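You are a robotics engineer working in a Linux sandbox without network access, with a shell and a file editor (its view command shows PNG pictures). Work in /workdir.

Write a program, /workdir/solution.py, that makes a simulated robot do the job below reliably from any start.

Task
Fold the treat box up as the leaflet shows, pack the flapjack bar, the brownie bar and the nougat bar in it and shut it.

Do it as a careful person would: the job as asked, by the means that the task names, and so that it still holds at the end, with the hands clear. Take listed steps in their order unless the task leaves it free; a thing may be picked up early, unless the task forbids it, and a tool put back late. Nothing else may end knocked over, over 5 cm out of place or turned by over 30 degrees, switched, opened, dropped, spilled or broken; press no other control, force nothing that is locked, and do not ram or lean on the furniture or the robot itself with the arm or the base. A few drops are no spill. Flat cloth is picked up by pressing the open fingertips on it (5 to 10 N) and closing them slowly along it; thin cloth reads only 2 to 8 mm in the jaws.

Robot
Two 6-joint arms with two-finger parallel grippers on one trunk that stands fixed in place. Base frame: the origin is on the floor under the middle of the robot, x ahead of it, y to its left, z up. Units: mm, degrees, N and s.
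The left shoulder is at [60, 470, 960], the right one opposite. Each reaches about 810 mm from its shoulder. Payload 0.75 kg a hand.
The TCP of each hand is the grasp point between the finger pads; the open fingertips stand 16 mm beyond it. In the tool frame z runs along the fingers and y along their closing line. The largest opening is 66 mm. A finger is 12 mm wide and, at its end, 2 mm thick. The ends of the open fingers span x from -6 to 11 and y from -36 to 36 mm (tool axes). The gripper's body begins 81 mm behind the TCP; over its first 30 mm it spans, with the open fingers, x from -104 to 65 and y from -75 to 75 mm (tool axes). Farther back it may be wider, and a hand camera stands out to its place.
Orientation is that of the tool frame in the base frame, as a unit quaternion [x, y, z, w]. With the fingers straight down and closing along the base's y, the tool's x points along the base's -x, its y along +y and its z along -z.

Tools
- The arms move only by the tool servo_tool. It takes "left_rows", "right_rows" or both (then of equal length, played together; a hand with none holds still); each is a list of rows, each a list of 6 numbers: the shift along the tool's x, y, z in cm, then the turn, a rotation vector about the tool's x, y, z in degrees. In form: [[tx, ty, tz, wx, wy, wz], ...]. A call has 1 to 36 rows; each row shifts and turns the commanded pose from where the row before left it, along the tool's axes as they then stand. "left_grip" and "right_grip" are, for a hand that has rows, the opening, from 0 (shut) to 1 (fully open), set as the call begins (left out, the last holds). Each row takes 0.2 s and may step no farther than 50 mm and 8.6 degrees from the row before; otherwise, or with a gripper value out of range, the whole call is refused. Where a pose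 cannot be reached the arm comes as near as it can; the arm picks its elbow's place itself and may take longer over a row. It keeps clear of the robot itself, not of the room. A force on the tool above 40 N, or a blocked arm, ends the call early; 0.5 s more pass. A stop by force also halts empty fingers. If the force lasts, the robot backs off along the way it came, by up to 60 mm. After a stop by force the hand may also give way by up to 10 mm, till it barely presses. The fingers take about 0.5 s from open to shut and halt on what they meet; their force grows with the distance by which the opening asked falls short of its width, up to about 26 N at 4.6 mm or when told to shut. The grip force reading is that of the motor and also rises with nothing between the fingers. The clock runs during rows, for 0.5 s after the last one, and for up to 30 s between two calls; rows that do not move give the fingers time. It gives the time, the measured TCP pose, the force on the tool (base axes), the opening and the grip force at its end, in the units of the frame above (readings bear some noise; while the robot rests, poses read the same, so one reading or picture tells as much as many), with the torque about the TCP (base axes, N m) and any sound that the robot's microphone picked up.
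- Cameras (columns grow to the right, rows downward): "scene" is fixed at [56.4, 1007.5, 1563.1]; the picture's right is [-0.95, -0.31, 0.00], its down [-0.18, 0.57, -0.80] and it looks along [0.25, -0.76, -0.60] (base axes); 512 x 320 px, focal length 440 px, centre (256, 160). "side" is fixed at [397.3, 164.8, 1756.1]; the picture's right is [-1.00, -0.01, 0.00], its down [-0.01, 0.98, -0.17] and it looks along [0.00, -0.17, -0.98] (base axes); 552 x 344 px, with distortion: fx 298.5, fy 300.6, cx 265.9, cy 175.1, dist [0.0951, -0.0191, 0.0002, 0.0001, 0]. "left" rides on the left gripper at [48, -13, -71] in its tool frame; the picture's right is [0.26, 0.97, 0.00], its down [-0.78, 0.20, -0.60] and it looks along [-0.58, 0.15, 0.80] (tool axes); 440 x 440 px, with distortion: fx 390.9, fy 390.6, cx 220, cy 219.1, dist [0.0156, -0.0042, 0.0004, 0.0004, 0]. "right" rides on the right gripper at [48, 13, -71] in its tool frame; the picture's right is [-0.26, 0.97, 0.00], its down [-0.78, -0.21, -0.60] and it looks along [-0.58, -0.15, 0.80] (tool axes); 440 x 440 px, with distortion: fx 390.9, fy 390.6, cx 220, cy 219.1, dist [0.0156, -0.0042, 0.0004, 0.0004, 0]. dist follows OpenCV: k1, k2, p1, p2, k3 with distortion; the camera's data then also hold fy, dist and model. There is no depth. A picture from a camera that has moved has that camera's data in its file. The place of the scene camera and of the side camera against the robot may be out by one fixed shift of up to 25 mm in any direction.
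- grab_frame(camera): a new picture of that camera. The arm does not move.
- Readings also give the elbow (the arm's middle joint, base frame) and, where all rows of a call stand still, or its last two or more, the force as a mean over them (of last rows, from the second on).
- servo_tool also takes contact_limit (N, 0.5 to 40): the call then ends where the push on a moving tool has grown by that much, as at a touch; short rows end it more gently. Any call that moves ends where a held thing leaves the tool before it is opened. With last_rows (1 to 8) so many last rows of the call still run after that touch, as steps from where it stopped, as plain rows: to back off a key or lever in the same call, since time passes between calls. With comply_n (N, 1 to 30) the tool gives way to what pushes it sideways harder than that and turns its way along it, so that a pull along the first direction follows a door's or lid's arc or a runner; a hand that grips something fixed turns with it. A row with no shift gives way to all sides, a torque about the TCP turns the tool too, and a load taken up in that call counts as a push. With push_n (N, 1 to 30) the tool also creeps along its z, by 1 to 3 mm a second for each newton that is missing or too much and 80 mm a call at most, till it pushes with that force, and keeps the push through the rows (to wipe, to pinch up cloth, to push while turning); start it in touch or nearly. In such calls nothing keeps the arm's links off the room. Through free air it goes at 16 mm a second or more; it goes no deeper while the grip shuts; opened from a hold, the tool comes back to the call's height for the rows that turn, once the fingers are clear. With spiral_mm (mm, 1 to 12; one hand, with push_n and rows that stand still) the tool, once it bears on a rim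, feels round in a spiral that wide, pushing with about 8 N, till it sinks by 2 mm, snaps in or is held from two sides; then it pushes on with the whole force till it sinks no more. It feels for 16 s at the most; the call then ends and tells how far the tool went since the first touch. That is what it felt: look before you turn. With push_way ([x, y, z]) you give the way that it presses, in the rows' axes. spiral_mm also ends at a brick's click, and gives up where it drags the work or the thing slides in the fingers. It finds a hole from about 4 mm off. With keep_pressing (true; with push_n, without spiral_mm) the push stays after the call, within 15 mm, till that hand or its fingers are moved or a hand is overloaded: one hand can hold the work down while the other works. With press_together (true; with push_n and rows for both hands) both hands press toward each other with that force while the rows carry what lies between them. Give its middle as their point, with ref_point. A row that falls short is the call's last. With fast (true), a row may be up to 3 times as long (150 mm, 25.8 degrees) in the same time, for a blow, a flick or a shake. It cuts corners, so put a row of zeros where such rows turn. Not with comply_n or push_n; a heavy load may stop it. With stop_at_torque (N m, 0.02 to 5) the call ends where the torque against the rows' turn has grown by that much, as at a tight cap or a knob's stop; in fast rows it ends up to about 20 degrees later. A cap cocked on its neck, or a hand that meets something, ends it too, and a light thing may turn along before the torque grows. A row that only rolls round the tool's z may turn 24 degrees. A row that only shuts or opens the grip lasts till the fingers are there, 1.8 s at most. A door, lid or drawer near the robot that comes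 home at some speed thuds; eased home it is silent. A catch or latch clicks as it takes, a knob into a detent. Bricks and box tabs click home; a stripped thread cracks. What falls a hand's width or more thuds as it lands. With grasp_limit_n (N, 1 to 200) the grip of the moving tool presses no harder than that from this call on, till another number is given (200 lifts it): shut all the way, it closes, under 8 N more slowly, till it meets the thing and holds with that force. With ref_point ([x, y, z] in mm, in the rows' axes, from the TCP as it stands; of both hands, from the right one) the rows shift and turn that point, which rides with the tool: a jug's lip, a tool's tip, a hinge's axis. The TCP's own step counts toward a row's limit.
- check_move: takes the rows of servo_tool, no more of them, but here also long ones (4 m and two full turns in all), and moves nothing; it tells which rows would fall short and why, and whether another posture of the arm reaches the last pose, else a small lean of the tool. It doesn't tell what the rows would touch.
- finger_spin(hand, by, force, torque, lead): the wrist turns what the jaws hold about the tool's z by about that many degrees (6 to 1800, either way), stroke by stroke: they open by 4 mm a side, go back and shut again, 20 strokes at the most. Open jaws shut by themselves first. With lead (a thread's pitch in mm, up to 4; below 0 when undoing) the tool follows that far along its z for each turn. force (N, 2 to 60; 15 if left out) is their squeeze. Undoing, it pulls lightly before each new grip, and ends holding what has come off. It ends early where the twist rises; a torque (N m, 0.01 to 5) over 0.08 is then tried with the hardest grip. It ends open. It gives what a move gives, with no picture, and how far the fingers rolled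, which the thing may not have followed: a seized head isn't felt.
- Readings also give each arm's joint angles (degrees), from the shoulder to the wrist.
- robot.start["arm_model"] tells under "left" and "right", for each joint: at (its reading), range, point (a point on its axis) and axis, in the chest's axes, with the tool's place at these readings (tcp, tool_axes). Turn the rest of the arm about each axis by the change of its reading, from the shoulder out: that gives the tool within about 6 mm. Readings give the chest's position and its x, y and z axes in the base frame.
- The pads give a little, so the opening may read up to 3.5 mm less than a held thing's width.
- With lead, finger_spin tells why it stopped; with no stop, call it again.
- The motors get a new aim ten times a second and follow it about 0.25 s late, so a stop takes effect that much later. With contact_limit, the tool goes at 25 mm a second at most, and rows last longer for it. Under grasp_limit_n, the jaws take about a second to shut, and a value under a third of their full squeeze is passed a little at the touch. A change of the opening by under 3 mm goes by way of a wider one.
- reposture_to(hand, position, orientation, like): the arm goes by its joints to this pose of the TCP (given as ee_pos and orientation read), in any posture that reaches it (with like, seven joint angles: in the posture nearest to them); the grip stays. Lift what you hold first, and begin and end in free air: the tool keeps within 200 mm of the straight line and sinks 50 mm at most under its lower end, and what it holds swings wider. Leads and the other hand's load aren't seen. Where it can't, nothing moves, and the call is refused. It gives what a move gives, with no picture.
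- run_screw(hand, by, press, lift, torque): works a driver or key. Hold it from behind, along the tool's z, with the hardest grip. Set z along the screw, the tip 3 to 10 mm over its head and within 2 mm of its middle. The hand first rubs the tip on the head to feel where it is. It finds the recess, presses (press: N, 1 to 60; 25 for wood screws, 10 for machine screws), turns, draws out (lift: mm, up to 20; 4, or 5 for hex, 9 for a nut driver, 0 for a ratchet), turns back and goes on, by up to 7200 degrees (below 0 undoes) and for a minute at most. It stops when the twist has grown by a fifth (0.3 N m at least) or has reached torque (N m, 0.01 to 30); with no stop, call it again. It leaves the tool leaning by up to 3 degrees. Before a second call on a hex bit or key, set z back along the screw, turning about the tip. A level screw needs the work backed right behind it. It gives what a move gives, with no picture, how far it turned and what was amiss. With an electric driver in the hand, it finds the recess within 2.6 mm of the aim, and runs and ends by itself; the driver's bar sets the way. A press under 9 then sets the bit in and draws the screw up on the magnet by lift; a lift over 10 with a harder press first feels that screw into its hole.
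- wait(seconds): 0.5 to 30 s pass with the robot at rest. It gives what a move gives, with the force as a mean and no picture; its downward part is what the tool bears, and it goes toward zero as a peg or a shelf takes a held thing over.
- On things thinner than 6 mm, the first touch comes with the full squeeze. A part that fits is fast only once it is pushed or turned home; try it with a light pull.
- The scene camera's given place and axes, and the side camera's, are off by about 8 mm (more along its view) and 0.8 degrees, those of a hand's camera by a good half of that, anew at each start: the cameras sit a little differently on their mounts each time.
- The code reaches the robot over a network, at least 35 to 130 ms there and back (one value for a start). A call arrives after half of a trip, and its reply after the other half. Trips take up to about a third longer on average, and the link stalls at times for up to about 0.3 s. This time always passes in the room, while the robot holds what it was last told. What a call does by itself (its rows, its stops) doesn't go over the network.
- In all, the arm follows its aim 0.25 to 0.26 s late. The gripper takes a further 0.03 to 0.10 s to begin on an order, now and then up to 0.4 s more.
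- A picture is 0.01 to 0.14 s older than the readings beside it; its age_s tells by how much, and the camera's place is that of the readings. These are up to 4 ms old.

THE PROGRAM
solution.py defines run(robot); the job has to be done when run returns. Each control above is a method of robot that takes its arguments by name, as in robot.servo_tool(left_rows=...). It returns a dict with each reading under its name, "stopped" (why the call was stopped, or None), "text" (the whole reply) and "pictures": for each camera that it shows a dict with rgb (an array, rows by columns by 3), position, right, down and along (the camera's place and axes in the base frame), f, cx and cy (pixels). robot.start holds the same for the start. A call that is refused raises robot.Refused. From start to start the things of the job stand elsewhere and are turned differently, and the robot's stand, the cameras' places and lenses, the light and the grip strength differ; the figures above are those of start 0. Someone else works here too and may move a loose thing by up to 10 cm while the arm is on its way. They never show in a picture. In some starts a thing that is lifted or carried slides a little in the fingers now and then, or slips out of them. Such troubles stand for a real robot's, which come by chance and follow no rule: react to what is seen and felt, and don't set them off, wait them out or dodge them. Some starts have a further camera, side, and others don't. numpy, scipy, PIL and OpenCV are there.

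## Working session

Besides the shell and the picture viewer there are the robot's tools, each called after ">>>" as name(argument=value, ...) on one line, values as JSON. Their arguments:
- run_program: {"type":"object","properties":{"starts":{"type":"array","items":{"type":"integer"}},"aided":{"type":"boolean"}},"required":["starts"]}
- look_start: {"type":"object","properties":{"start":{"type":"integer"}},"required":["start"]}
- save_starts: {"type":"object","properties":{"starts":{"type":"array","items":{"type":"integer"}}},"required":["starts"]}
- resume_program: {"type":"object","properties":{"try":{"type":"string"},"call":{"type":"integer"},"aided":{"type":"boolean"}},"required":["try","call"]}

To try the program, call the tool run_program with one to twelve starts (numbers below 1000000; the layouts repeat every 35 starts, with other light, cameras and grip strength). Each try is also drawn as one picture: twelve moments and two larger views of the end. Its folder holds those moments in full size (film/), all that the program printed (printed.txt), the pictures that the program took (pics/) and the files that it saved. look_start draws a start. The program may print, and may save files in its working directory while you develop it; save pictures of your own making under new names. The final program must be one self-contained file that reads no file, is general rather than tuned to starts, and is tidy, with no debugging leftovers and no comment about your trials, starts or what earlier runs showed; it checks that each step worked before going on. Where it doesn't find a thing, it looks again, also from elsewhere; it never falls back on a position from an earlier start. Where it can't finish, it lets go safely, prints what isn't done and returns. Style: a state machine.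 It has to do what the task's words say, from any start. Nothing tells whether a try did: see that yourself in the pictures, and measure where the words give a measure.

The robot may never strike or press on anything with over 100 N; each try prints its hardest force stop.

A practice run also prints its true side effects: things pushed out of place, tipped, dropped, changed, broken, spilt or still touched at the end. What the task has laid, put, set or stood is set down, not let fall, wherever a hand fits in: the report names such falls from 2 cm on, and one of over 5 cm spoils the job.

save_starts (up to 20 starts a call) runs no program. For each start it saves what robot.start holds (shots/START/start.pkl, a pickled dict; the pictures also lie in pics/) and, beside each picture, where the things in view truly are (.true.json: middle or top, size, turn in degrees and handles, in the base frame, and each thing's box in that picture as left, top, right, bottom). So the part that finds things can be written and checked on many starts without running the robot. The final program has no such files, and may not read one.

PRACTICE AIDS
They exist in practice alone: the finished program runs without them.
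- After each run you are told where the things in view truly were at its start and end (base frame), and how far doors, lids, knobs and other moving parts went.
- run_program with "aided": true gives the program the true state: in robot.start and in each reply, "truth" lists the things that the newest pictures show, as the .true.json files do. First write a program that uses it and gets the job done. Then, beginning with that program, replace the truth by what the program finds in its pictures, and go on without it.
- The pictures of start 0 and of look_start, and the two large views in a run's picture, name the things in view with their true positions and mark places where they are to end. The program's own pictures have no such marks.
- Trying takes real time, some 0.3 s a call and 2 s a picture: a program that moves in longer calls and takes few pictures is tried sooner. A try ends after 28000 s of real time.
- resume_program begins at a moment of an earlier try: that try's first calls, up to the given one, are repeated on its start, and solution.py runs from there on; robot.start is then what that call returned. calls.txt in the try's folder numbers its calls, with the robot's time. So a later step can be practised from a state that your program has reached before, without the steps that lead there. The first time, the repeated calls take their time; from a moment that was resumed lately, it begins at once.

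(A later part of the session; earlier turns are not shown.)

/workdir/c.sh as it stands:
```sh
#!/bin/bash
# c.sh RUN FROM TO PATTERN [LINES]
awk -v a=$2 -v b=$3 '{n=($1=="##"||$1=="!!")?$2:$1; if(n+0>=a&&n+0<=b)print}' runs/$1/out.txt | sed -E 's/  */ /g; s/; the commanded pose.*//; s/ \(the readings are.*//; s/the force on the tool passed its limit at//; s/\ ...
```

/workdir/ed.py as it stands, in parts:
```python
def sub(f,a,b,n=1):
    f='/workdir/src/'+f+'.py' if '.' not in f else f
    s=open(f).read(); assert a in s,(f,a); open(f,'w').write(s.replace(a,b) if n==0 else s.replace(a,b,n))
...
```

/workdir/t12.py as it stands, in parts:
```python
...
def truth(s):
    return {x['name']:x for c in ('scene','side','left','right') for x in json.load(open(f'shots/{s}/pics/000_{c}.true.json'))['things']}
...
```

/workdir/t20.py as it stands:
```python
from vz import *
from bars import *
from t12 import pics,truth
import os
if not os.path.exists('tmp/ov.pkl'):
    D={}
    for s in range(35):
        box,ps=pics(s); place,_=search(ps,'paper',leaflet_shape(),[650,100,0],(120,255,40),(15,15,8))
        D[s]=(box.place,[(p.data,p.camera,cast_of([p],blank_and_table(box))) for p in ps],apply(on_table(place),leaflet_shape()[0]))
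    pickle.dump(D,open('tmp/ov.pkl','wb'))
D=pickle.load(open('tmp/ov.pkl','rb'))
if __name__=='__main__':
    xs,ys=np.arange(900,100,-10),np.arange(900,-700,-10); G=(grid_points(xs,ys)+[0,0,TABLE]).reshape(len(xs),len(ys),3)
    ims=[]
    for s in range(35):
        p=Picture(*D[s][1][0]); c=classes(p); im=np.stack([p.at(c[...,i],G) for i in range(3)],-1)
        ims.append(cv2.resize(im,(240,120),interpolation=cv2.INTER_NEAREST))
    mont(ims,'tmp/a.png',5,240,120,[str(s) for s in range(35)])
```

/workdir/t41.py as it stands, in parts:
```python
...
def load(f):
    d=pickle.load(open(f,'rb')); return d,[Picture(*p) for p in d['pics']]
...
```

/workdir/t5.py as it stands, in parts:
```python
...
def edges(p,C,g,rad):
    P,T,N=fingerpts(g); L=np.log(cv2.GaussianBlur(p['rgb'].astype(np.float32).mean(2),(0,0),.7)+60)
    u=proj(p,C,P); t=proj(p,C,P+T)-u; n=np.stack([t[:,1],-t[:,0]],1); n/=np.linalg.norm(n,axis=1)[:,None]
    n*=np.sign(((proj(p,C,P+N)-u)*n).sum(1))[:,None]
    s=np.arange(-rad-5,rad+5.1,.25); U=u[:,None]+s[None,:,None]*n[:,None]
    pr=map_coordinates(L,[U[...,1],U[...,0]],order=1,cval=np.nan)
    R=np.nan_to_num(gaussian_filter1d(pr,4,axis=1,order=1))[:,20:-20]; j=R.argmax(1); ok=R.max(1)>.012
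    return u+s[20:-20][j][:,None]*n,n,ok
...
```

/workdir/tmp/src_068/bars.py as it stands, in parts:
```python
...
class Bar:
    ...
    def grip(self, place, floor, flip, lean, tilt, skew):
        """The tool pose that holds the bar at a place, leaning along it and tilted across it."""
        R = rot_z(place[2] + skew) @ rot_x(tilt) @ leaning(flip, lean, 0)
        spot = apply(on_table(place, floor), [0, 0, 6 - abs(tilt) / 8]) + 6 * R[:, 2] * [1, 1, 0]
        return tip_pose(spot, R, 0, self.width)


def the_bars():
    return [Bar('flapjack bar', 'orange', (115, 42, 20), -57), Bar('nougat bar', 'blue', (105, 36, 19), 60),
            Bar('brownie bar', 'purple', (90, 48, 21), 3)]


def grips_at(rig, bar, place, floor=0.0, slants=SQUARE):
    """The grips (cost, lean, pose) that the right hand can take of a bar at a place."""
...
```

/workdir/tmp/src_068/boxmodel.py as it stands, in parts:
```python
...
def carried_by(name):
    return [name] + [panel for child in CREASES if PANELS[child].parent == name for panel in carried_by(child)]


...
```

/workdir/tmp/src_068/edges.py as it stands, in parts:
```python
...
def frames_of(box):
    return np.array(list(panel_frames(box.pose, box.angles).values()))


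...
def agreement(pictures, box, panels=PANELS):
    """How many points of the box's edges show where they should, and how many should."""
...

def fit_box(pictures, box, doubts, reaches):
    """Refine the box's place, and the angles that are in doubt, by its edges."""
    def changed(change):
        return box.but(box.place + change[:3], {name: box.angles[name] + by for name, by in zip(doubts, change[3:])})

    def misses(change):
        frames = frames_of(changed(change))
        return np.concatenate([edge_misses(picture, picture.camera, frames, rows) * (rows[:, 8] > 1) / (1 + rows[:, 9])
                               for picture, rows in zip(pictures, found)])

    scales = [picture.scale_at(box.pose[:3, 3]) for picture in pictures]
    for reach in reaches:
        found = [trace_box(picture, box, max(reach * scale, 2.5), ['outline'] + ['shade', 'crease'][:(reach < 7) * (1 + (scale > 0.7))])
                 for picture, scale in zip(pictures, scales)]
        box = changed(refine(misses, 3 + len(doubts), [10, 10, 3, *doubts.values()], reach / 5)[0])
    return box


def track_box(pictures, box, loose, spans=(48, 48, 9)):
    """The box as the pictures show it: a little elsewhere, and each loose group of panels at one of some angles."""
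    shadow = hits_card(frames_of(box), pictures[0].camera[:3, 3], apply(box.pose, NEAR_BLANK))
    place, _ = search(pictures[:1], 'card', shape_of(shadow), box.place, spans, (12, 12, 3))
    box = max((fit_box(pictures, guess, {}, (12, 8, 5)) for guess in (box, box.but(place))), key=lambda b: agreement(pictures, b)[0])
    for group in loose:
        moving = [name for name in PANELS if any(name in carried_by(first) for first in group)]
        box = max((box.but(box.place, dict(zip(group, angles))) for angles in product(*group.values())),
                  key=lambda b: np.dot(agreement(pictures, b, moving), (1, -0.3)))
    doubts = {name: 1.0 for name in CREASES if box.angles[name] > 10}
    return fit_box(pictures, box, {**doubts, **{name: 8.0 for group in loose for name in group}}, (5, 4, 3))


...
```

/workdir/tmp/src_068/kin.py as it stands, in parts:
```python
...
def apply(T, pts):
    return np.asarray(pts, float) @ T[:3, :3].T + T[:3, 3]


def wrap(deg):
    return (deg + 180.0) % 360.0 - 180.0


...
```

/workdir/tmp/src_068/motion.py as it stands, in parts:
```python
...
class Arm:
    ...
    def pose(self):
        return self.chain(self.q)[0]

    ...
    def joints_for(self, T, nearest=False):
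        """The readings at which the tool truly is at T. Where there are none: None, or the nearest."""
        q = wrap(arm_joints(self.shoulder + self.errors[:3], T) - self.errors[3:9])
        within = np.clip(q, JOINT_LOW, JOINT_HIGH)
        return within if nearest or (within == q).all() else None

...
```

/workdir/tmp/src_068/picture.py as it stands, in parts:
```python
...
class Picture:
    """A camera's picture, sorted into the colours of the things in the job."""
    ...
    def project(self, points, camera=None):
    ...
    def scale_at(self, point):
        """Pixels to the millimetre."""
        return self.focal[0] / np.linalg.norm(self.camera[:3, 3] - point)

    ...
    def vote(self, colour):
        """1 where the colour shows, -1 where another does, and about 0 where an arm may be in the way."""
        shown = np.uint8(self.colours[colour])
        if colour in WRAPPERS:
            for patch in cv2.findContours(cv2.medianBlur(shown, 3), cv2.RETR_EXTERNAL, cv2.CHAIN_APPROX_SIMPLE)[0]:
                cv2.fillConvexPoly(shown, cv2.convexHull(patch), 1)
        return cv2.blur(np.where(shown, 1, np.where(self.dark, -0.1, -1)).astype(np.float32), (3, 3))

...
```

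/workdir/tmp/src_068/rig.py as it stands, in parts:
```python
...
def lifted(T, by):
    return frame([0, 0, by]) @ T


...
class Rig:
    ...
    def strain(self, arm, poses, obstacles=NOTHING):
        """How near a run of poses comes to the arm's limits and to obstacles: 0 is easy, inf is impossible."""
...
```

```bash
cd /workdir && cat > /tmp/e.py <<'E'
from ed import *
sub('edges','''def fit_box(pictures''','''def covering(picture, vote, box):
    """By how many square centimetres card outweighs other things where the box should show."""
    area = np.zeros(vote.shape, np.uint8)
    for T, panel in zip(frames_of(box), PANELS.values()):
        cv2.fillPoly(area, [np.int32(16 * np.clip(picture.project(apply(T, panel.outline)), -2000, 2000))], 1, shift=4)
    return vote[area > 0].sum() / (10 * picture.scale_at(box.pose[:3, 3])) ** 2


def fit_box(pictures''')
sub('edges','''    for group in loose:
        moving = [name for name in PANELS if any(name in carried_by(first) for first in group)]
        box = max((box.but(box.place, dict(zip(group, angles))) for angles in product(*group.values())),
                  key=lambda b: np.dot(agreement(pictures, b, moving), (1, -0.3)))
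''','''    votes = [picture.vote('card') for picture in pictures]
    for group in loose:
        box = max((box.but(box.place, dict(zip(group, angles))) for angles in product(*group.values())),
                  key=lambda b: np.dot(agreement(pictures, b), (1, -0.3)) + AREA * sum(covering(*view, b) for view in zip(pictures, votes)))
''')
sub('edges','def track_box(','AREA = 0.5\ndef track_box(')
E
PYTHONPATH=. python3 /tmp/e.py
cat > t42.py <<'E'
import sys,pickle,glob,time,random; sys.path.insert(0,sys.argv[1])
from job import *
import edges
from multiprocessing import Pool
def one(f):
    d=pickle.load(open(f,'rb')); pictures=[Picture(*p) for p in d['pics']]
    if not d['tag']: return None
    t=d['truth']; names=[n for g in d['tag'] for n in g]; out=[]
    for a in eval(sys.argv[2]):
        edges.AREA=a
        b=track_box(pictures,d['before'],d['tag'])
        s,due=agreement(pictures,b)
        out.append((b.place-t.place,{n:(t.angles[n],b.angles[n]) for n in names},s/due))
    return f,out
if __name__=='__main__':
    fs=[f for f in sorted(glob.glob('runs/068_*/look*.pkl')) if not ('start35' in f and int(f.split('look')[1][:-4])>520)]
    with Pool(2) as p: R=[r for r in p.map(one,fs,4) if r]
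    pickle.dump(R,open(sys.argv[3],'wb'))
E
cat > t43.py <<'E'
import pickle,sys,numpy as np
for fn in sys.argv[1:]:
  R=pickle.load(open(fn,'rb'))
  for k in range(len(R[0][1])):
    E={}
    for f,o in R:
        p,a,q=o[k]; n=list(a)[0]; key=n.replace('left ','').replace('right ','')
        e=a[n][1]-a[n][0]
        if n=='back wall': e+=a['lid'][1]-a['lid'][0]
        E.setdefault(key+(' low' if a[n][0]<30 and n!='back wall' else ''),[]).append(abs(e)); E.setdefault('place',[]).append(np.hypot(*p[:2])*3)
    print(fn,k,' | '.join('%s n%d med%.1f >8:%d max%d'%(n,len(e),np.median(e),sum(np.array(e)>8),max(e)) for n,e in sorted(E.items())))
E
export OMP_NUM_THREADS=1 OPENBLAS_NUM_THREADS=1; ls runs/068_*/look*.pkl | wc -l; time python3 t42.py tmp/src_068 "[0]" tmp/v0.pkl; time python3 t42.py src "[0.3,1.0]" tmp/v1.pkl; python3 t43.py tmp/v0.pkl tmp/v1.pkl
```

```text
531
tmp/v0.pkl 0 back ear n24 med0.5 >8:1 max8 | back wall n49 med4.7 >8:20 max150 | front ear n24 med2.5 >8:0 max4 | front wall n20 med0.5 >8:0 max3 | front wall low n5 med1.3 >8:0 max2 | lid flap n14 med0.5 >8:0 max2 | lid flap low n11 med1.6 >8:0 max5 | lid wing n49 med1.6 >8:0 max5 | lid wing low n22 med2.3 >8:1 max8 | place n341 med2.3 >8:24 max18 | side n95 med1.4 >8:0 max7 | side low n28 med1.0 >8:0 max7
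tmp/v1.pkl 0 back ear n24 med0.5 >8:1 max8 | back wall n49 med1.6 >8:5 max10 | front ear n24 med2.5 >8:0 max4 | front wall n20 med0.7 >8:0 max4 | front wall low n5 med1.3 >8:0 max2 | lid flap n14 med0.5 >8:0 max2 | lid flap low n11 med1.6 >8:0 max5 | lid wing n49 med1.6 >8:0 max5 | lid wing low n22 med2.3 >8:1 max8 | place n341 med2.3 >8:17 max13 | side n95 med1.4 >8:0 max7 | side low n28 med1.0 >8:0 max7
tmp/v1.pkl 1 back ear n24 med0.5 >8:1 max8 | back wall n49 med1.4 >8:5 max10 | front ear n24 med2.5 >8:0 max4 | front wall n20 med0.7 >8:0 max4 | front wall low n5 med1.3 >8:0 max2 | lid flap n14 med0.5 >8:0 max2 | lid flap low n11 med1.6 >8:0 max5 | lid wing n49 med1.6 >8:0 max5 | lid wing low n22 med2.3 >8:1 max9 | place n341 med2.3 >8:16 max13 | side n95 med1.4 >8:1 max8 | side low n28 med1.0 >8:0 max7
real	1m28.521s
user	2m52.559s
sys	0m0.250s

real	4m57.016s
user	9m40.319s
sys	0m0.297s
```

```bash
cd /workdir && cat src/bars.py src/worktop.py; grep -E "BAR b|TROUBLE|corner" runs/068_start63/out.txt | cut -c1-140 | head -12
```

```text
from lid import *

# ---------------------------------------------------------------- the bars

GENTLE = 4.0                # N of grip that leave no dent
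HOVER = frame([45, 0, -90])  # from a grip to where the hand's camera sees the bar between the fingers
CLOSE = frame([0, 0, -38])
SQUARE = [(0, 0), (8, 0), (-8, 0)]      # slants of a grip: its tilt, and its share of the skew that the open jaws allow
SLANTED = list(product((0, 8, -8, 15, -15), (0, 0.5, -0.5, 1, -1)))


class Bar:
    """A bar in its wrapper, with x along it. Its slot is its place in the box, its floor what it lies on."""

    def __init__(self, name, colour, size, slot):
        self.name, self.colour, self.slot, self.place, self.floor = name, colour, slot, None, 0.0
        self.length, self.width, self.height = size
        self.corners = np.array(list(product((-0.5, 0.5), (-0.5, 0.5), (0, 1)))) * size
        self.top = grid_points(np.linspace(-0.5, 0.5, 7), (-0.5, 0, 0.5)) * size + [0, 0, self.height]
        face = grid_points(np.linspace(-0.48, 0.48, 8), np.linspace(-0.46, 0.46, 4)) * size
        around = grid_points(np.linspace(-0.5, 0.5, 10), np.linspace(-0.5, 0.5, 6)) * np.add(size, 22)
        around = around[(abs(around[:, 0]) > self.length / 2) | (abs(around[:, 1]) > self.width / 2)]
        self.shape = np.r_[face, face + [0, 0, self.height]], np.r_[around, around + [0, 0, self.height]]

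    @property
    def points(self):
        return apply(on_table(self.place, self.floor), self.top)

    def fills(self, gap):
        return -13 < gap - self.width < 5

    def find_in(self, pictures, near=(480, -20, 0), spans=(260, 440, 90)):
        """Look for the wrapper's colour. Tells whether it was found."""
        place, match = search(pictures, self.colour, self.shape, near, spans, (20, 20, 22.5))
        self.report = match
        if match > 0.45:
            self.place = place
        return match > 0.45

    def fit_to(self, picture, box):
        """Find the exact place, at which the bar covers most of its colour in a near picture. Tells whether it fits."""
        vote, known, frames = picture.vote(self.colour), self.place, panel_frames(box.pose, box.angles)
        vote[(vote < 0) & picture.area_of(np.concatenate([apply(frames[name], PANELS[name].outline) for name in FRONT]))] = -0.1

        def covered(place):
            return vote[picture.area_of(apply(on_table(place, self.floor), self.corners))]

        def merit(place):
            return covered(place).sum() - 2 * np.linalg.norm((place - known)[:2])

        self.find_in([picture], known, (120, 120, 90))
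        place = max((climb(merit, guess) for guess in (known, self.place)), key=merit)
        votes = covered(place)
        fits = votes.sum() > max(0.75 * np.abs(votes).sum(), 700 * picture.scale_at(self.points.mean(0)) ** 2)
        self.report = (float(votes.sum() / (1 + np.abs(votes).sum())), int(votes.sum() // 100))
        self.place = place if fits else known
        return fits

    def grip(self, place, floor, flip, lean, tilt, skew):
        """The tool pose that holds the bar at a place, leaning along it and tilted across it."""
        R = rot_z(place[2] + skew) @ rot_x(tilt) @ leaning(flip, lean, 0)
        spot = apply(on_table(place, floor), [0, 0, 6 - abs(tilt) / 8]) + 6 * R[:, 2] * [1, 1, 0]
        return tip_pose(spot, R, 0, self.width)


def the_bars():
    return [Bar('flapjack bar', 'orange', (115, 42, 20), -57), Bar('nougat bar', 'blue', (105, 36, 19), 60),
            Bar('brownie bar', 'purple', (90, 48, 21), 3)]


def grips_at(rig, bar, place, floor=0.0, slants=SQUARE):
    """The grips (cost, lean, pose) that the right hand can take of a bar at a place."""
    arm, card, grips = rig.right, rig.box.raised_points(), []
    for flip, lean, (tilt, skew) in product((0, 180), (0, 15, -15, 28, -28, 40, -40, 50, -50), slants):
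        T = bar.grip(place, floor, flip, lean, tilt, skew * (FULL_GAP + 4 - bar.width))
        cost = rig.strain(arm, [T, lifted(T, 50), T @ HOVER], as_balls(card)) + (lean / 70) ** 2 + (tilt / 13) ** 2 + 3 * abs(skew)
        if cost < np.inf:
            cramped = max(2 - finger_room(T, bar.width + 8, np.r_[card, rig.things(bar)]), 0)
            grips.append((cost + (cramped / 4) ** 2, lean, T))
    return grips


def carrying_way(rig, bar, A, B, turn, pull):
    """Poses that take a bar from one grip to another, low and level, on a way that bends toward the shoulder."""
    a, b = A[:3, 3], B[:3, 3]
    bend = pull * unit((rig.right.shoulder - (a + b) / 2) * [1, 1, 0])
    shares = np.linspace(0, 1, int(max(np.linalg.norm(b - a) / 22 + pull / 15, abs(turn) / 6)) + 3)
    way = [frame(a + s * (b - a) + 4 * s * (1 - s) * bend, rot_z(s * turn) @ blend(A, frame(R=rot_z(-turn)) @ B, s)[:3, :3])
           for s in shares]
    others, held = np.r_[rig.box.raised_points(), rig.things(bar)], apply(inverse(A), bar.points)
    tops = [others[cdist(others[:, :2], apply(T, held)[:, :2]).min(1) < 22, 2].max(initial=TABLE + 12) for T in way]
    return [lifted(T, top - TABLE + 11) for T, top in zip(way, maximum_filter1d(tops, 3))] if max(tops) < TABLE + 75 else None


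def plan_carry(rig, bar, ends, slants):
    """The easiest run of poses from a grip of the bar where it lies to one of some grips, or None."""
    arm, best, least = rig.right, None, np.inf
    pairs = [(first + last + gap_between(arm.goal, A)[1] / 600, A, B)
             for first, lean, A in grips_at(rig, bar, bar.place, bar.floor, slants) for last, same, B in ends if lean == same]
    for cost, A, B in sorted(pairs, key=lambda pair: pair[0])[:12]:
        turn = wrap(np.degrees(np.arctan2(B[1, 1], B[0, 1]) - np.arctan2(A[1, 1], A[0, 1])))
        for by, pull in product((turn, turn - 360 * np.sign(turn)), (0, 70, 140)):
            effort = cost + abs(by) / 500 + pull / 500
            way = effort < least and carrying_way(rig, bar, A, B, by, pull)
            effort += rig.strain(arm, way, as_balls(rig.box.raised_points())) / 2 if way else np.inf
            if effort < least:
                best, least = [A, *way, B], effort
    return best


def hover_over(rig, eyes, bar, ends, slants):
    """Come down over a bar, looking again till it lies where it was last seen. Gives the poses that carry it, or None."""
    arm, steady = rig.right, False
    for offset in [HOVER] + 5 * [CLOSE]:
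        poses, last_seen = plan_carry(rig, bar, ends, slants), bar.place
        if poses is None:
            raise Trouble('the right hand finds no way to carry the ' + bar.name)
        if offset is HOVER or gap_between(arm.goal, poses[0])[1] > 25:
            rig.travel(arm, poses[0] @ HOVER, FULL_GAP)
        elif steady:
            return poses
        rig.move(arm, poses[0] @ offset)
        if not bar.fit_to(eyes.from_hand(arm), rig.box):
            rig.note(('bar', bar, 'unseen'))
            break
        rig.note(('bar', bar, 'aim'))
        steady = offset is CLOSE and np.hypot(*(bar.place - last_seen)[:2]) < 8
    return None


def carry_bar(rig, eyes, bar, poses):
    """Pick a bar up and lay it down. Tells whether it stayed in the jaws and was then seen in its new place."""
    arm, (grip, *way, end) = rig.right, poses
    rig.move(arm, grip @ frame([0, 0, -30]), gap=bar.width + 14)
    rig.settle(arm)
    held = rig.move(arm, grip, step=8) and rig.move(arm, gap=0, grasp_limit_n=GENTLE, still=7)
    rig.note(('bar', bar, 'gripped'), arm)
    for poses, step in ((way[:1], 10), (way[1:], 30)):
        held = held and bar.fills(arm.gap) and rig.move(arm, *poses, step=step)
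        arm.trim = np.zeros(3)
        rig.note(('bar', bar, 'carried'), arm)
    if bar.fills(arm.gap):
        if held:
            rig.settle(arm)
        rig.move(arm, lifted(end, 1.5) if held else lifted(arm.goal, grip[2, 3] - arm.goal[2, 3]), step=8)
    laid = arm.goal @ inverse(grip) @ on_table(bar.place)
    bar.place = np.r_[laid[:2, 3], np.degrees(np.arctan2(laid[1, 0], laid[0, 0]))]
    bar.floor = CARD * (inset(apply(rig.box.pose, PANELS['base'].outline), bar.place) > 0)
    rig.note(('bar', bar, 'down'), arm)
    rig.move(arm, gap=bar.width + 7, grasp_limit_n=200, still=2)
    rig.move(arm, arm.goal @ frame([0, 0, -20]), arm.goal @ frame([0, 0, -65]), step=10)
    rig.move(arm, arm.goal @ frame([0, 0, 65]) @ HOVER, gap=FULL_GAP)
    return bar.fit_to(eyes.from_hand(arm), rig.box) and held
from bars import *

# ---------------------------------------------------------------- room on the table

PINCH_REACH = 570.0         # from the right shoulder to the front crease
CELLS = (grid_points(np.arange(150, 570, 10), np.arange(-500, 700, 10)) + [0, 0, TABLE]).reshape(42, -1, 3)
BLANK_POINTS = np.r_[BLANK_EDGES[::3, 2:5], BLANK_SHAPE[0]]
FINGER_SPOTS = np.array([[-12, -202, 0], [12, -202, 0]])
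PRESSED_SPOTS = np.array([[-96, -86, 0], [-92, 240, 0], [0, -150, 0]])
IN_THE_WAY = 12.0


def largest_patch(shown):
    count, patches = cv2.connectedComponents(cv2.morphologyEx(np.uint8(shown), cv2.MORPH_OPEN, np.ones((3, 3))))
    return patches == 1 + np.argmax([np.sum(patches == i + 1) for i in range(count)])


def table_corner(picture):
    """The least x and y at which a picture shows the table, which stands square to the robot."""
    shown = {colour: picture.at(mask, CELLS) for colour, mask in picture.colours.items()}
    light = picture.at(picture.light, CELLS)
    bare = shown['table'] & (light > np.percentile(light[shown['table']], 70) - 0.35)
    covered = cv2.dilate(np.uint8(np.any([shown[colour] for colour in ('card', *WRAPPERS)], 0)), np.ones((3, 3)))
    return np.sort(CELLS[largest_patch(bare | covered) & bare, :2], axis=0)[8] - 4


def short_of(room, wanted, least):
    """What it costs to have less room than wanted."""
    return (np.maximum(wanted - room, 0) / (wanted - least)) ** 2 + np.maximum(least - room, 0)


class Worktop:
    """The table's near and right edges, and the place on it where the box is folded."""

    def __init__(self, rig, pictures):
        self.rig = rig
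        pad = CELLS[largest_patch(np.any([picture.at(picture.colours['pink'], CELLS) for picture in pictures], 0))]
        if len(pad) > 12:
            rig.clutter = CELLS[::2, ::2][inset(pad, CELLS[::2, ::2]) > -10] + [0, 0, 15]
        self.fixed = cKDTree(np.r_[rig.leaflet, rig.clutter][:, :2])
        self.corner = np.minimum(np.max([table_corner(picture) for picture in pictures], 0), rig.things()[:, :2].min(0))
        options = []
        for x, short, turn in product(range(382, 443, 10), (-16, -8, 0, 10, 20, 30, 40), (0, 5, -5)):
            place = np.array([x, np.sqrt(PINCH_REACH ** 2 - (x - 60) ** 2) - 387 - short, turn])
            room = self.fixed.query(apply(on_table(place), BLANK_POINTS)[:, :2])[0].min()
            support = (apply(on_table(place), PRESSED_SPOTS)[:, :2] - self.corner).min()
            cost = short_of(room, 20, 0) + short_of(support, 15, -10) + short_of(place[1] - self.corner[1], 256, 240)
            options.append((cost + abs(x - 402) / 100 + abs(short) / 100 + abs(turn) / 20, place))
        self.place = min(options, key=lambda option: option[0])[1]

    def room_beside_blank(self, points):
        """How far points are from the blank as it slides to its place and is folded there."""
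        begin, end = self.rig.box.pose, on_table(self.place)
        way = np.concatenate([apply(blend(begin, end, s), BLANK_POINTS) for s in np.linspace(0, 1, 12)])
        return np.minimum(cKDTree(way[:, :2]).query(points[..., :2])[0] + 3,
                          cKDTree(apply(end, np.r_[BLANK_POINTS, FINGER_SPOTS])[:, :2]).query(points[..., :2])[0])

    def open_places(self, bar):
        """Places where a bar is out of the blank's way and in reach, its points at each, and their costs."""
        places = np.array(list(product(np.arange(self.corner[0] + 24, 700, 12), np.arange(self.corner[1] + 24, 80, 12), range(0, 180, 15))))
        turns = Rot.from_euler('z', places[:, 2:], degrees=True).as_matrix()[:, :2, :2]
        points = np.einsum('nij,pj->npi', turns, bar.top[:, :2]) + places[:, None, :2]
        out = places[:, :2] - self.rig.right.shoulder[:2]
        wrist = np.minimum(*[np.linalg.norm(out + s * 100 * turns[:, :, 0], axis=1) for s in (1, -1)])
        cost = (short_of(self.room_beside_blank(points).min(1), 45, IN_THE_WAY + 3) + short_of(self.fixed.query(points)[0].min(1), 50, 20)
                + short_of(((points + places[:, None, :2]) / 2 - self.corner).min((1, 2)), 45, 13)
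                + short_of(-wrist, -480, -580) + short_of(wrist, 300, 220))
        best = cost.argsort()[:2500]
        return places[best], points[best], cost[best]

    def clearing_move(self, bars):
        """Which of some bars to move first, and to which places, so that there is room for them all."""
        spots, best, least = {bar: self.open_places(bar) for bar in bars}, None, np.inf
        for order, bias in product(permutations(bars), ((0, 0), (-1, 1), (1, 1), (-1, 0), (-1, -1))):
            lying, moves, total = {bar: bar.points[:, :2] for bar in self.rig.bars}, [], 0
            for bar in order:
                places, points, cost = spots[bar]
                others = cKDTree(np.concatenate([lying[other] for other in lying if other is not bar]))
                cost = cost + short_of(others.query(points)[0].min(1), 35, 15) + np.linalg.norm((places - bar.place)[:, :2], axis=1) / 1500
                ranks = np.argsort(cost + places[:, :2] @ bias / 60)
                lying[bar], total = points[ranks[0]], total + cost[ranks[0]]
                moves.append((bar, places[ranks[:15]]))
            if total < least:
                best, least = moves[0], total
        self.report = least
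        return best
39 TROUBLE the left arm met something on its way [354, 94] 33 
123 BAR b located [ 655 -186  -35] err [ 0.8 -1.  -1.1] z 750 tilt 0 0.88 [354, 94] 33 
125 corner [ 206. -314.] place [402.  69.   0.] [354, 94] 33 
783 BAR b aim [ 651 -186  -34] err [-3.2 -1.  -0.4] z 750 tilt 0 [0.96, 141.0] [395, 26] 0 
785 BAR b aim [ 649 -186  -33] err [-5.5 -0.4  0.3] z 750 tilt 0 [0.96, 287.0] [395, 26] 0 
789 BAR b gripped [ 649 -186  -33] err [-13.4  -9.4   1.3] z 749 tilt 0  e [0. 0. 0.] g 30.4/0 F [-6 -4  1] [395, 26] 0 
789 BAR b carried [ 649 -186  -33] err [-13.4  -9.4   1.3] z 749 tilt 0  e [0. 0. 0.] g 30.4/0 F [-6 -4  1] [395, 26] 0 
789 BAR b carried [ 649 -186  -33] err [-13.4  -9.4   1.3] z 749 tilt 0  e [0. 0. 0.] g 30.4/0 F [-6 -4  1] [395, 26] 0 
789 BAR b down [ 651 -184  -33] err [-11.5  -7.9   1.3] z 749 tilt 0  e [0. 0. 0.] g 30.4/0 F [-6 -4  1] [395, 26] 0 
797 BAR b located [ 668 -177  -35] err [ 4.1 -2.2 -0.1] z 750 tilt 0 0.86 [395, 26] 0 
797 BAR b moved [ 668 -177  -35] err [ 4.1 -2.2 -0.1] z 750 tilt 0 0.86 [395, 26] 0 
804 BAR b aim [ 662 -176  -33] err [-2.6 -0.7  1.7] z 750 tilt 0 [0.94, 148.0] [395, 26] 0 
```

```bash
cd /workdir && ./c.sh 068_start63 778 830 . 40; ./c.sh 068_start63 0 42 . 10; cat src/eyes.py
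```

```text
780 LOOK [403 24 0] [-1.3 -1.2 -0. ] 0.87
780 BAR f moved [345 32 -89] err [-1.8 -1. -0.1] z 753 tilt 0 [1.0, 41.0] [395, 26] 0 
780 BAR n moved [463 34 90] err [-0.3 -1.2 0.3] z 752 tilt 0 [0.8, 27.0] [395, 26] 0 
## 780 pack_bars t=1623 real 1219
783 BAR b aim [651 -186 -34] err [-3.2 -1. -0.4] z 750 tilt 0 [0.96, 141.0] [395, 26] 0 
785 BAR b aim [649 -186 -33] err [-5.5 -0.4 0.3] z 750 tilt 0 [0.96, 287.0] [395, 26] 0 
 !! 789 ['stopped in row 6 (right hand): the held thing left the tool
789 BAR b gripped [649 -186 -33] err [-13.4 -9.4 1.3] z 749 tilt 0 e [0. 0. 0.] g 30.4/0 F [-6 -4 1] [395, 26] 0 
789 BAR b carried [649 -186 -33] err [-13.4 -9.4 1.3] z 749 tilt 0 e [0. 0. 0.] g 30.4/0 F [-6 -4 1] [395, 26] 0 
789 BAR b carried [649 -186 -33] err [-13.4 -9.4 1.3] z 749 tilt 0 e [0. 0. 0.] g 30.4/0 F [-6 -4 1] [395, 26] 0 
789 BAR b down [651 -184 -33] err [-11.5 -7.9 1.3] z 749 tilt 0 e [0. 0. 0.] g 30.4/0 F [-6 -4 1] [395, 26] 0 
797 BAR b located [668 -177 -35] err [4.1 -2.2 -0.1] z 750 tilt 0 0.86 [395, 26] 0 
797 BAR b moved [668 -177 -35] err [4.1 -2.2 -0.1] z 750 tilt 0 0.86 [395, 26] 0 
801 LOOK [404 24 0] [-0.9 -1.4 0. ] 0.85
801 BAR f moved [345 32 -89] err [-1.8 -1.7 -0.1] z 753 tilt 0 [1.0, 41.0] [395, 26] 0 
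801 BAR n moved [463 34 91] err [0.4 -1.9 1.6] z 752 tilt 0 [0.81, 27.0] [395, 26] 0 
## 801 pack_bars t=1660 real 1247
804 BAR b aim [662 -176 -33] err [-2.6 -0.7 1.7] z 750 tilt 0 [0.94, 148.0] [395, 26] 0 
806 BAR b aim [659 -175 -35] err [-5.3 0. -0.3] z 750 tilt 0 [0.97, 301.0] [395, 26] 0 
812 BAR b gripped [659 -175 -35] err [-25.2 -19. 5.7] z 750 tilt 0 e [0.3 2.7 4.9] g 0.0/2 F [-2 -1 2] [395, 26] 0 
812 BAR b carried [659 -175 -35] err [-25.2 -19. 5.7] z 750 tilt 0 e [0.3 2.7 4.9] g 0.0/2 F [-2 -1 2] [395, 26] 0 
812 BAR b carried [659 -175 -35] err [-25.2 -19. 5.7] z 750 tilt 0 e [0.3 2.7 4.9] g 0.0/2 F [-2 -1 2] [395, 26] 0 
812 BAR b down [659 -175 -35] err [-25.2 -19. 5.7] z 750 tilt 0 e [0.3 2.7 4.9] g 0.0/2 F [-2 -1 2] [395, 26] 0 
820 BAR b located [693 -148 -45] err [0.6 -1.3 -0.1] z 750 tilt 0 0.85 [395, 26] 0 
820 BAR b moved [693 -148 -45] err [0.6 -1.3 -0.1] z 750 tilt 0 0.85 [395, 26] 0 
824 LOOK [404 24 0] [-0.6 -1.1 -0.1] 0.87
824 BAR f moved [346 32 -89] err [-1.1 -1. -0.1] z 753 tilt 0 [1.0, 41.0] [395, 26] 0 
824 BAR n moved [463 34 88] err [0.4 -1.9 -1.7] z 752 tilt 0 [0.81, 27.0] [395, 26] 0 
## 824 pack_bars t=1703 real 1276
824 TROUBLE the brownie bar cannot be moved to a free place [395, 26] 0 
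## 824 recover t=1703 real 1278
830 LOOK [404 24 0] [-0.3 -0.9 0. ] RB=90/96 0.85
## 830 pack_bars t=1725 real 1289
830 TROUBLE the brownie bar cannot be moved to a free place [395, 26] 0 
## 830 recover t=1725 real 1291
## 0 survey t=0 real 0
6 scene (232, np.float64(0.09360625060644086)) [354, 94] 33 
6 side (224, np.float64(0.0783724191976837)) [354, 94] 33 
 !! 19 ["left hand out of reach, approached as far as the arm can: row 19 (row 19: the arm would meet the robot's body; short by 5.0 mm and 4.0 degree
19 UNEXPECTED [-16.6 3.2 -9.7 7.6 -0.3 -11. ] [7.5 -31.8 158.5 -35.5 72.9 34.2] e [6.7 6.6 12.7] g 66.0/0 F [4 -1 1] [354, 94] 33 
 !! 20 ["left hand out of reach, approached as far as the arm can: row 1 (row 1: the arm would meet the robot's body; short by 11.0 mm and 7.0 degrees
 !! 23 ["left hand out of reach, approached as far as the arm can: row 2 (row 2: the arm would meet the robot's body; short by 7.0 mm and 5.0 degrees)
23 UNEXPECTED [38.6 35. -13.6 -37.8 31.3 -51.7] [7.7 -31.8 158.6 -35.5 73. 34.2] e [-42.5 -35.7 22.3] g 66.0/0 F [4 -2 0] [354, 94] 33 
 !! 24 ["left hand out of reach, approached as far as the arm can: row 1 (row 1: the arm would meet the robot's body; short by 9.0 mm and 8.0 degrees)
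 !! 27 ["left hand out of reach, approached as far as the arm can: row 2 (row 2: the arm would meet the robot's body; short by 25.0 mm and 7.0 degrees
from edges import *

# ---------------------------------------------------------------- looking

ERROR_SIZES = np.array([5, 5, 2, 1, 0.5, 0.5, 2.5, 2, 2, 4, 4, 6, 0.4, 0.4, 0.4])
WORKTOP = grid_points(np.arange(270, 580, 10), np.arange(-200, 450, 10)) + [0, 0, TABLE]


def leaflet_shape(width=424.0, height=304.0, step=19.0):
    points = grid_points(np.arange(-1.5 * step, height + 2 * step, step), np.arange(-12.5, 13) * step)
    inside = (abs(points[:, 0] - height / 2) < height / 2) & (abs(points[:, 1]) < width / 2)
    points = np.where(points[:, :1] < 0, points, points @ rot_y(60))
    return points[inside], points[~inside]


def blank_and_table(box):
    return apply(box.pose, np.r_[BLANK_SHAPE[0][::3], BLANK_SHAPE[1]])


def bearing(arm, point):
    return np.degrees(np.arctan2(point[1] - arm.shoulder[1], point[0] - arm.shoulder[0]))


class Eyes:
    """The cameras: where they sit (those of the hands in the tool frame) and how they tint things."""

    def __init__(self, rig):
        self.rig, self.casts = rig, {}
        self.cameras = {name: camera_frame(data) for name, data in rig.robot.start['pictures'].items()}
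        self.fixed = [name for name in ('scene', 'side') if name in self.cameras]
        for arm in rig.arms:
            self.cameras[arm.name] = inverse(arm.pose) @ self.cameras[arm.name]

    def hand_camera(self, arm, q, errors):
        return arm.chain(q, errors)[0] @ nudged(self.cameras[arm.name], errors[9:])

    def grab(self, name, camera):
        return Picture(self.rig.robot.grab_frame(camera=name)['pictures'][name], camera, self.casts.get(name))

    def from_hand(self, arm):
        return self.grab(arm.name, self.hand_camera(arm, arm.q, arm.errors))

    def from_scene(self):
        return self.grab('scene', self.cameras['scene'])

    def from_afar(self):
        return [self.grab(name, self.cameras[name]) for name in self.fixed]

    def viewpoints(self, arm, target, distance):
        """Poses in which a hand's camera looks down at a target, each with its line of sight."""
        mount = self.cameras[arm.name]
        for swing, lean, roll in product((-40, -20, 0, 20, 40), (5, 20, 33, 45), range(-135, 181, 45)):
            R = leaning(bearing(arm, target) + swing, lean, roll)
            sight = R @ mount[:3, :3] @ unit([0, -0.12, 1])
            if sight[2] < -0.62:
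                yield frame(target - distance * sight - R @ mount[:3, 3], R), sight

    def look_at(self, arm, target, distance=370.0, slant=0.0):
        """A picture from a hand over the target, with so much slant of the line of sight away from the robot."""
        ways = [(8 * (sight[0] - slant) ** 2 + 2 * sight[1] ** 2, [T]) for T, sight in self.viewpoints(arm, target, distance)]
        T, = self.rig.easiest(arm, ways, as_balls(self.rig.box.raised_points(), 30))
        self.rig.park(self.rig.other(arm))
        self.rig.travel(arm, T, FULL_GAP)
        return self.from_hand(arm)

    def find_blank(self, box):
        """Find the flat blank with the fixed cameras."""
        pictures = self.from_afar()
        for name, picture in zip(self.fixed, pictures):
            self.learn_cast(name, [picture], WORKTOP)
        box.place, match = max((search(pictures, 'card', BLANK_SHAPE, [420, 60, turn], (200, 320, 90), (20, 20, 10))
                                for turn in (0, 180)), key=lambda found: found[1])
        return match > 0.4

    def place_fixed_cameras(self, box):
        """Set the fixed cameras right by the flat blank, and find the leaflet. Gives their pictures."""
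        pictures = self.from_afar()
        for name, picture in zip(self.fixed, pictures):
            if place_camera(picture, box, True) is not None:
                self.cameras[name] = picture.camera
                self.learn_cast(name, [picture], blank_and_table(box))
            picture.camera = self.cameras[name]
            self.rig.note('%s %s' % (name, getattr(picture, 'report', None)))
        place, _ = search(pictures, 'paper', leaflet_shape(), [650, 100, 0], (120, 255, 40), (15, 15, 8))
        self.rig.leaflet = apply(on_table(place), leaflet_shape()[0])
        return pictures

    def varied_views(self, arm, box, count):
        """Joint angles for views of the blank in postures that differ as much as they can."""
        poses = [T for along, distance in ((-60, 300), (40, 400), (190, 300))
                 for T, _ in self.viewpoints(arm, apply(box.pose, [0, along, 0]), distance)]
        poses = [T for T in poses if apply(T, TIP)[2] > TABLE + 110 and self.rig.strain(arm, [T], as_balls(self.rig.leaflet, 45)) < 0.1]
        if len(poses) < count:
            raise Trouble('the %s hand cannot get a view of the blank' % arm.name)
        joints = np.array([arm.joints_for(T) for T in poses]) * [3, 2, 1.5, 1, 1.5, 0.5]
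        chosen = [cdist(joints, [joints.mean(0)]).argmin()]
        while len(chosen) < count:
            chosen.append(cdist(joints, joints[chosen]).min(1).argmax())
        return [arm.joints_for(poses[i]) for i in sorted(chosen, key=lambda i: joints[i, 5])]

    def calibrate(self, box):
        """Learn the arms' errors and the blank's true place from views of the blank. Tells whether the views agree."""
        views = []
        for arm in self.rig.arms:
            for q in self.varied_views(arm, box, 10):
                self.rig.travel(arm, arm.chain(q)[0], FULL_GAP)
                self.rig.wait(0.5)
                views.append((arm, arm.q, self.from_hand(arm)))
            self.rig.park(arm)
        return self.fit_views(box, views)

    def fit_views(self, box, views):
        first, on_hand = box.place.copy(), []
        for arm in self.rig.arms:
            self.learn_cast(arm.name, [picture for by, _, picture in views if by is arm], blank_and_table(box))
        for arm, q, picture in views[::2]:
            picture.camera = self.cameras[arm.name]
            weight = place_on_hand(picture)
            if weight is not None:
                on_hand.append((arm, None, picture.camera, whitening(weight, 1.0, 1.0)))
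        for turn in range(3):
            sightings = []
            for arm, q, picture in views:
                picture.camera = self.hand_camera(arm, q, arm.errors)
                weight = place_camera(picture, box, turn == 0)
                if weight is not None:
                    sightings.append((arm, q, inverse(box.pose) @ picture.camera, whitening(weight, 0.4, 0.08)))
            for noise in (60, 15, 3)[turn:]:
                misses = self.adjust(box, first, sightings + on_hand, noise)
        for arm in self.rig.arms:
            self.learn_cast(arm.name, [picture for by, _, picture in views if by is arm], blank_and_table(box))
        self.rig.note('misses %s' % np.round(misses, 1))
        return all(sum(miss < 9 and by is arm for miss, (by, *_) in zip(misses, sightings)) >= 7 for arm in self.rig.arms)

    def learn_cast(self, name, pictures, points):
        self.casts[name] = cast_of(pictures, points) or self.casts.get(name)
        for picture in pictures:
            picture.sort_colours(self.casts[name])

    def adjust(self, box, first, sightings, noise):
        """Fit the errors and the blank's place to where the cameras were sighted. Gives how ill each sighting fits."""
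        arms = self.rig.arms

        def misses(change):
            errors = {arm: arm.errors + part for arm, part in zip(arms, change[:30].reshape(2, 15))}
            place, rows = box.place + change[30:], []
            for arm, q, seen, weight in sightings:
                miss = inverse(seen) @ (nudged(self.cameras[arm.name], errors[arm][9:]) if q is None else
                                        inverse(on_table(place, CARD / 2)) @ self.hand_camera(arm, q, errors[arm]))
                rows.append(weight @ np.r_[miss[:3, 3], np.degrees(miss[[2, 0, 1], [1, 2, 0]])])
            return np.concatenate(rows + [errors[arm] / ERROR_SIZES for arm in arms] + [(place - first) / [25, 25, 2]])

        change, _, left = refine(misses, 33, np.full(33, 1000.0), noise)
        box.place = box.place + change[30:]
        for arm, part in zip(arms, change[:30].reshape(2, 15)):
            arm.errors = arm.errors + part
            arm.goal = arm.chain(arm.goal_q)[0]
        return np.linalg.norm(left[:6 * len(sightings)].reshape(-1, 6), axis=1)


def whitening(weight, shift, turn):
    """What scales a camera's miss to its usual size, given the weight of the evidence and a least doubt."""
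    return np.linalg.inv(np.linalg.cholesky(np.linalg.inv(weight + 0.01 * np.eye(6)) + np.diag(np.repeat([shift, turn], 3) ** 2)))
```

```bash
cd /workdir && cat t21.py; python3 - <<'E'
import sys,pickle; sys.path.insert(0,'src')
from job import *
j=pickle.load(open('runs/068_start63/job780.pkl','rb')); rig=j.rig; bar=j.bars[2]
print(rig.right.errors.round(1))
for flip, lean, (tilt, skew) in product((0, 180), (0, 15, -15, 28, -28, 40, -40, 50, -50,58,-58), SLANTED):
    T = bar.grip(bar.place, 0, flip, lean, tilt, skew * (FULL_GAP + 4 - bar.width))
    c=rig.strain(rig.right,[T,lifted(T,50),T@HOVER])
    if c<.6 and flip==0: print(flip,lean,tilt,skew,round(c,2),rig.right.joints_for(T).round(),end=' | ')
E
```

```text
from t20 import *
from worktop import *
import types
Rig.note=lambda *a:None
ims=[]
def P(p): return np.int32(np.c_[(500-p[:,1])/4,(780-p[:,0])/4])
for s in (list(map(int,sys.argv[1:])) or range(35)):
    t0=time.time()
    box=Box(); box.place=D[s][0]; bars=the_bars(); T=truth(s)
    rig=Rig(types.SimpleNamespace(start=pickle.load(open(f'shots/{s}/start.pkl','rb'))),box,bars); rig.leaflet=D[s][2]
    for b in bars: b.place=np.r_[T[b.name]['centre'][:2],T[b.name]['yaw']]
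    w=Worktop(rig,[Picture(*D[s][1][0])]); o=[]
    im=np.zeros((150,240,3),np.uint8); cv2.fillConvexPoly(im,P(np.array([w.corner,[800,w.corner[1]],[800,600],[w.corner[0],600]])),(90,90,90))
    for p in P(np.r_[rig.leaflet,rig.clutter]): cv2.circle(im,tuple(p.tolist()),1,(255,255,255))
    for pn in PANELS.values(): cv2.fillPoly(im,[P(apply(on_table(w.place),pn.outline))],(0,160,160))
    for pn in PANELS.values(): cv2.polylines(im,[P(apply(box.pose,pn.outline))],True,(0,255,255))
    col=dict(orange=(0,100,255),purple=(255,0,200),blue=(255,120,0))
    for b in bars: cv2.polylines(im,[cv2.convexHull(P(b.points))],True,col[b.colour])
    def stage(way):
        b,places=w.clearing_move(way)
        for i,pl in enumerate(places):
            if plan_carry(rig,b,grips_at(rig,b,pl),SLANTED): c=min(g[0] for g in grips_at(rig,b,b.place,0,SLANTED)); b.place=pl; o.append('%s#%d/%.1f/%.1f'%(b.name[0],i,w.report,c)); return 1
        o.append('NOPLACE %s %.1f'%(b.name[0],w.report))
    for k in range(4):
        way=[b for b in bars if w.room_beside_blank(b.points).min()<IN_THE_WAY]
        if not way or not stage(way): break
    for b in bars: cv2.fillConvexPoly(im,cv2.convexHull(P(b.points)),col[b.colour])
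    box.place=w.place+[0,-45,0]; box.angles={k:90. for k in CREASES}; box.angles.update({'back wall':41,'lid':5,'lid flap':58}); o.append('|')
    for b in bars:
        pl=np.r_[apply(box.pose,[b.slot,8,0])[:2],box.place[2]+90]
        e=grips_at(rig,b,pl,CARD,[(-b.slot/10,0)])
        r=plan_carry(rig,b,e,SQUARE) or (stage([b]) and plan_carry(rig,b,e,SQUARE)); g=grips_at(rig,b,b.place)
        o.append('%.1f+%.1f%s'%(min([x[0] for x in g]+[99]),min([x[0] for x in e]+[99]),'' if r else ' NOPACK')); b.place=pl; b.floor=3
    print(s,np.int32(w.corner),np.int32(w.place),*o,'%.0fs'%(time.time()-t0)); ims.append(im)
mont(ims,'tmp/a.png',2,480,300,sys.argv[1:] or [str(s) for s in range(35)])
[-2.2 -0.8  0.4 -0.1  0.5 -0.3 -0.6 -3.   3.4  2.8  2.7 -9.1  0.2  0.1
  0.2]
0 15 15 0.5 0.38 [  26.   64.   42.   -2.   56. -130.] | 0 15 15 1 0.35 [  25.   64.   42.    3.   56. -145.] | 0 28 8 0.5 0.35 [  31.   64.   45.  -24.   54. -114.] | 0 28 8 1 0.03 [  30.   60.   52.  -19.   46. -127.] | 0 28 15 0 0.18 [ 32.  62.  49. -27.  51. -98.] | 0 28 15 0.5 0.0 [  30.   59.   55.  -22.   42. -111.] | 0 28 15 1 0.0 [  28.   57.   59.  -14.   37. -129.] | 0 40 0 1 0.1 [  34.   62.   55.  -44.   46. -108.] | 0 40 8 0.5 0.14 [ 35.  62.  54. -44.  47. -94.] | 0 40 8 1 0.0 [  33.   58.   63.  -45.   36. -102.] | 0 40 15 0 0.29 [ 36.  63.  52. -47.  50. -80.] | 0 40 15 0.5 0.0 [ 34.  59.  62. -48.  38. -85.] | 0 40 15 1 0.01 [ 31.  55.  68. -47.  28. -95.] | 
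```

```bash
cd /workdir && python3 - <<'E'
from t20 import *
from worktop import *
import types
rows=[]
for s in range(35):
    T=truth(s); bars=the_bars(); box=Box(); box.place=np.array([402,25,0.])
    rig=Rig(types.SimpleNamespace(start=pickle.load(open(f'shots/{s}/start.pkl','rb'))),box,bars); rig.leaflet=D[s][2]
    for b in bars: b.place=np.r_[T[b.name]['centre'][:2],T[b.name]['yaw']]
    for b in bars:
        o=b.place[:2]-[60,-470]; d=np.hypot(*o); off=abs(wrap(2*(b.place[2]-np.degrees(np.arctan2(o[1],o[0])))))/2
        if d>560:
            c=[min([g[0] for g in grips_at(rig,b,b.place,0,[(t*a,k*c) for a in(1,-1) for c in (1,-1)])]+[99])-(t/13)**2-3*k for t,k in ((0,0),(8,0),(0,.5),(8,.5),(0,1),(8,1))]
            rows.append((d,s,b.name[0],off,b.place,c,np.hypot(*(b.place[:2]-[60,470]))))
for r in sorted(rows,key=lambda r:-r[0]): print('%d s%d %s off%d'%r[:4],np.int32(r[4]),' '.join('%.1f'%c if c<50 else ' - ' for c in r[5]),'left %d'%r[6])
E
```

```text
701 s10 n off73 [ 668 -121  -77]  -   -   -   -   -   -  left 847
698 s12 b off18 [563  14  25] 0.8 0.5 1.0 0.7 1.2 0.8 left 678
688 s3 b off22 [ 568   -5 -160] 0.7 0.7 0.5 0.5  -  1.1 left 695
673 s4 n off48 [ 657 -158  159]  -  0.9 0.5 0.4 0.6 0.3 left 866
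662 s30 n off10 [ 642 -153   18] 0.2 0.2 0.2 0.2 0.3 0.2 left 852
656 s19 n off89 [ 644 -171  -62]  -   -   -   -   -  0.7 left 867
649 s28 b off60 [ 644 -185  -34]  -  0.7 0.8 0.2 0.3 0.2 left 877
645 s21 n off4 [ 611 -134 -144] 0.2 0.2 0.2 0.2 0.2 0.2 left 817
642 s34 b off85 [ 635 -184  121]  -   -   -   -   -  0.6 left 870
639 s3 n off14 [ 588 -110 -131] 0.2 0.2 0.2 0.1 0.2 0.2 left 784
637 s8 n off62 [ 622 -170   91]  -  0.4 0.3 0.2 0.2 0.1 left 851
634 s9 n off89 [ 658 -259  110]  -   -   -  1.0 0.7 0.2 left 942
632 s29 b off68 [ 591 -126  -79]  -  0.5 0.8 0.2 0.2 0.1 left 798
632 s20 b off55 [ 642 -222   79] 0.7 0.2 0.2 0.1 0.2 0.0 left 904
630 s26 b off39 [ 655 -262  -20] 0.2 0.0 0.2 0.1 0.2 0.1 left 943
629 s25 n off23 [ 607 -158   53] 0.2 0.1 0.2 0.0 0.2 0.1 left 832
619 s14 n off73 [ 629 -224  -50]  -  0.2 0.3 0.0 0.2 0.0 left 897
616 s16 n off5 [ 589 -154 -155] 0.0 0.0 0.0 0.0 0.1 0.0 left 818
615 s24 n off32 [ 606 -185  175] 0.1 0.0 0.0 0.0 0.0 0.0 left 852
612 s2 n off75 [ 565 -124  110]  -  0.1 0.2 0.0 0.1 0.0 left 779
609 s1 n off86 [ 610 -207  119]  -  0.1 0.8 0.0 0.1 0.0 left 872
609 s32 n off20 [ 524  -75 -160] 0.0 0.0 0.0 0.0 0.0 0.0 left 715
606 s13 b off43 [ 605 -205 -111] 0.0 0.0 0.0 0.0 0.0 0.0 left 867
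605 s17 b off69 [ 639 -293   86] 0.5 0.0 0.2 0.0 0.0 0.0 left 957
604 s23 n off47 [ 628 -263 -112] 0.0 0.0 0.0 0.0 0.0 0.0 left 927
592 s10 b off20 [ 566 -161 -169] 0.0 0.0 0.0 0.0 0.0 0.0 left 808
590 s22 n off41 [ 626 -301 -122] 0.0 0.0 0.0 0.0 0.0 0.0 left 956
586 s0 n off49 [ 547 -144  -97] 0.0 0.0 0.0 0.0 0.0 0.0 left 783
585 s18 n off60 [ 553 -154  -87] 0.0 0.0 0.0 0.0 0.0 0.0 left 795
575 s12 n off13 [498 -97  27] 0.0 0.0 0.0 0.0 0.0 0.0 left 716
574 s30 b off34 [ 512 -116    4] 0.0 0.0 0.0 0.0 0.0 0.0 left 740
570 s5 n off69 [ 548 -175  -38] 0.0 0.0 0.0 0.0 0.0 0.0 left 808
561 s3 f off39 [ 399  -23 -167] 0.0 0.0 0.0 0.0 0.0 0.0 left 598
```

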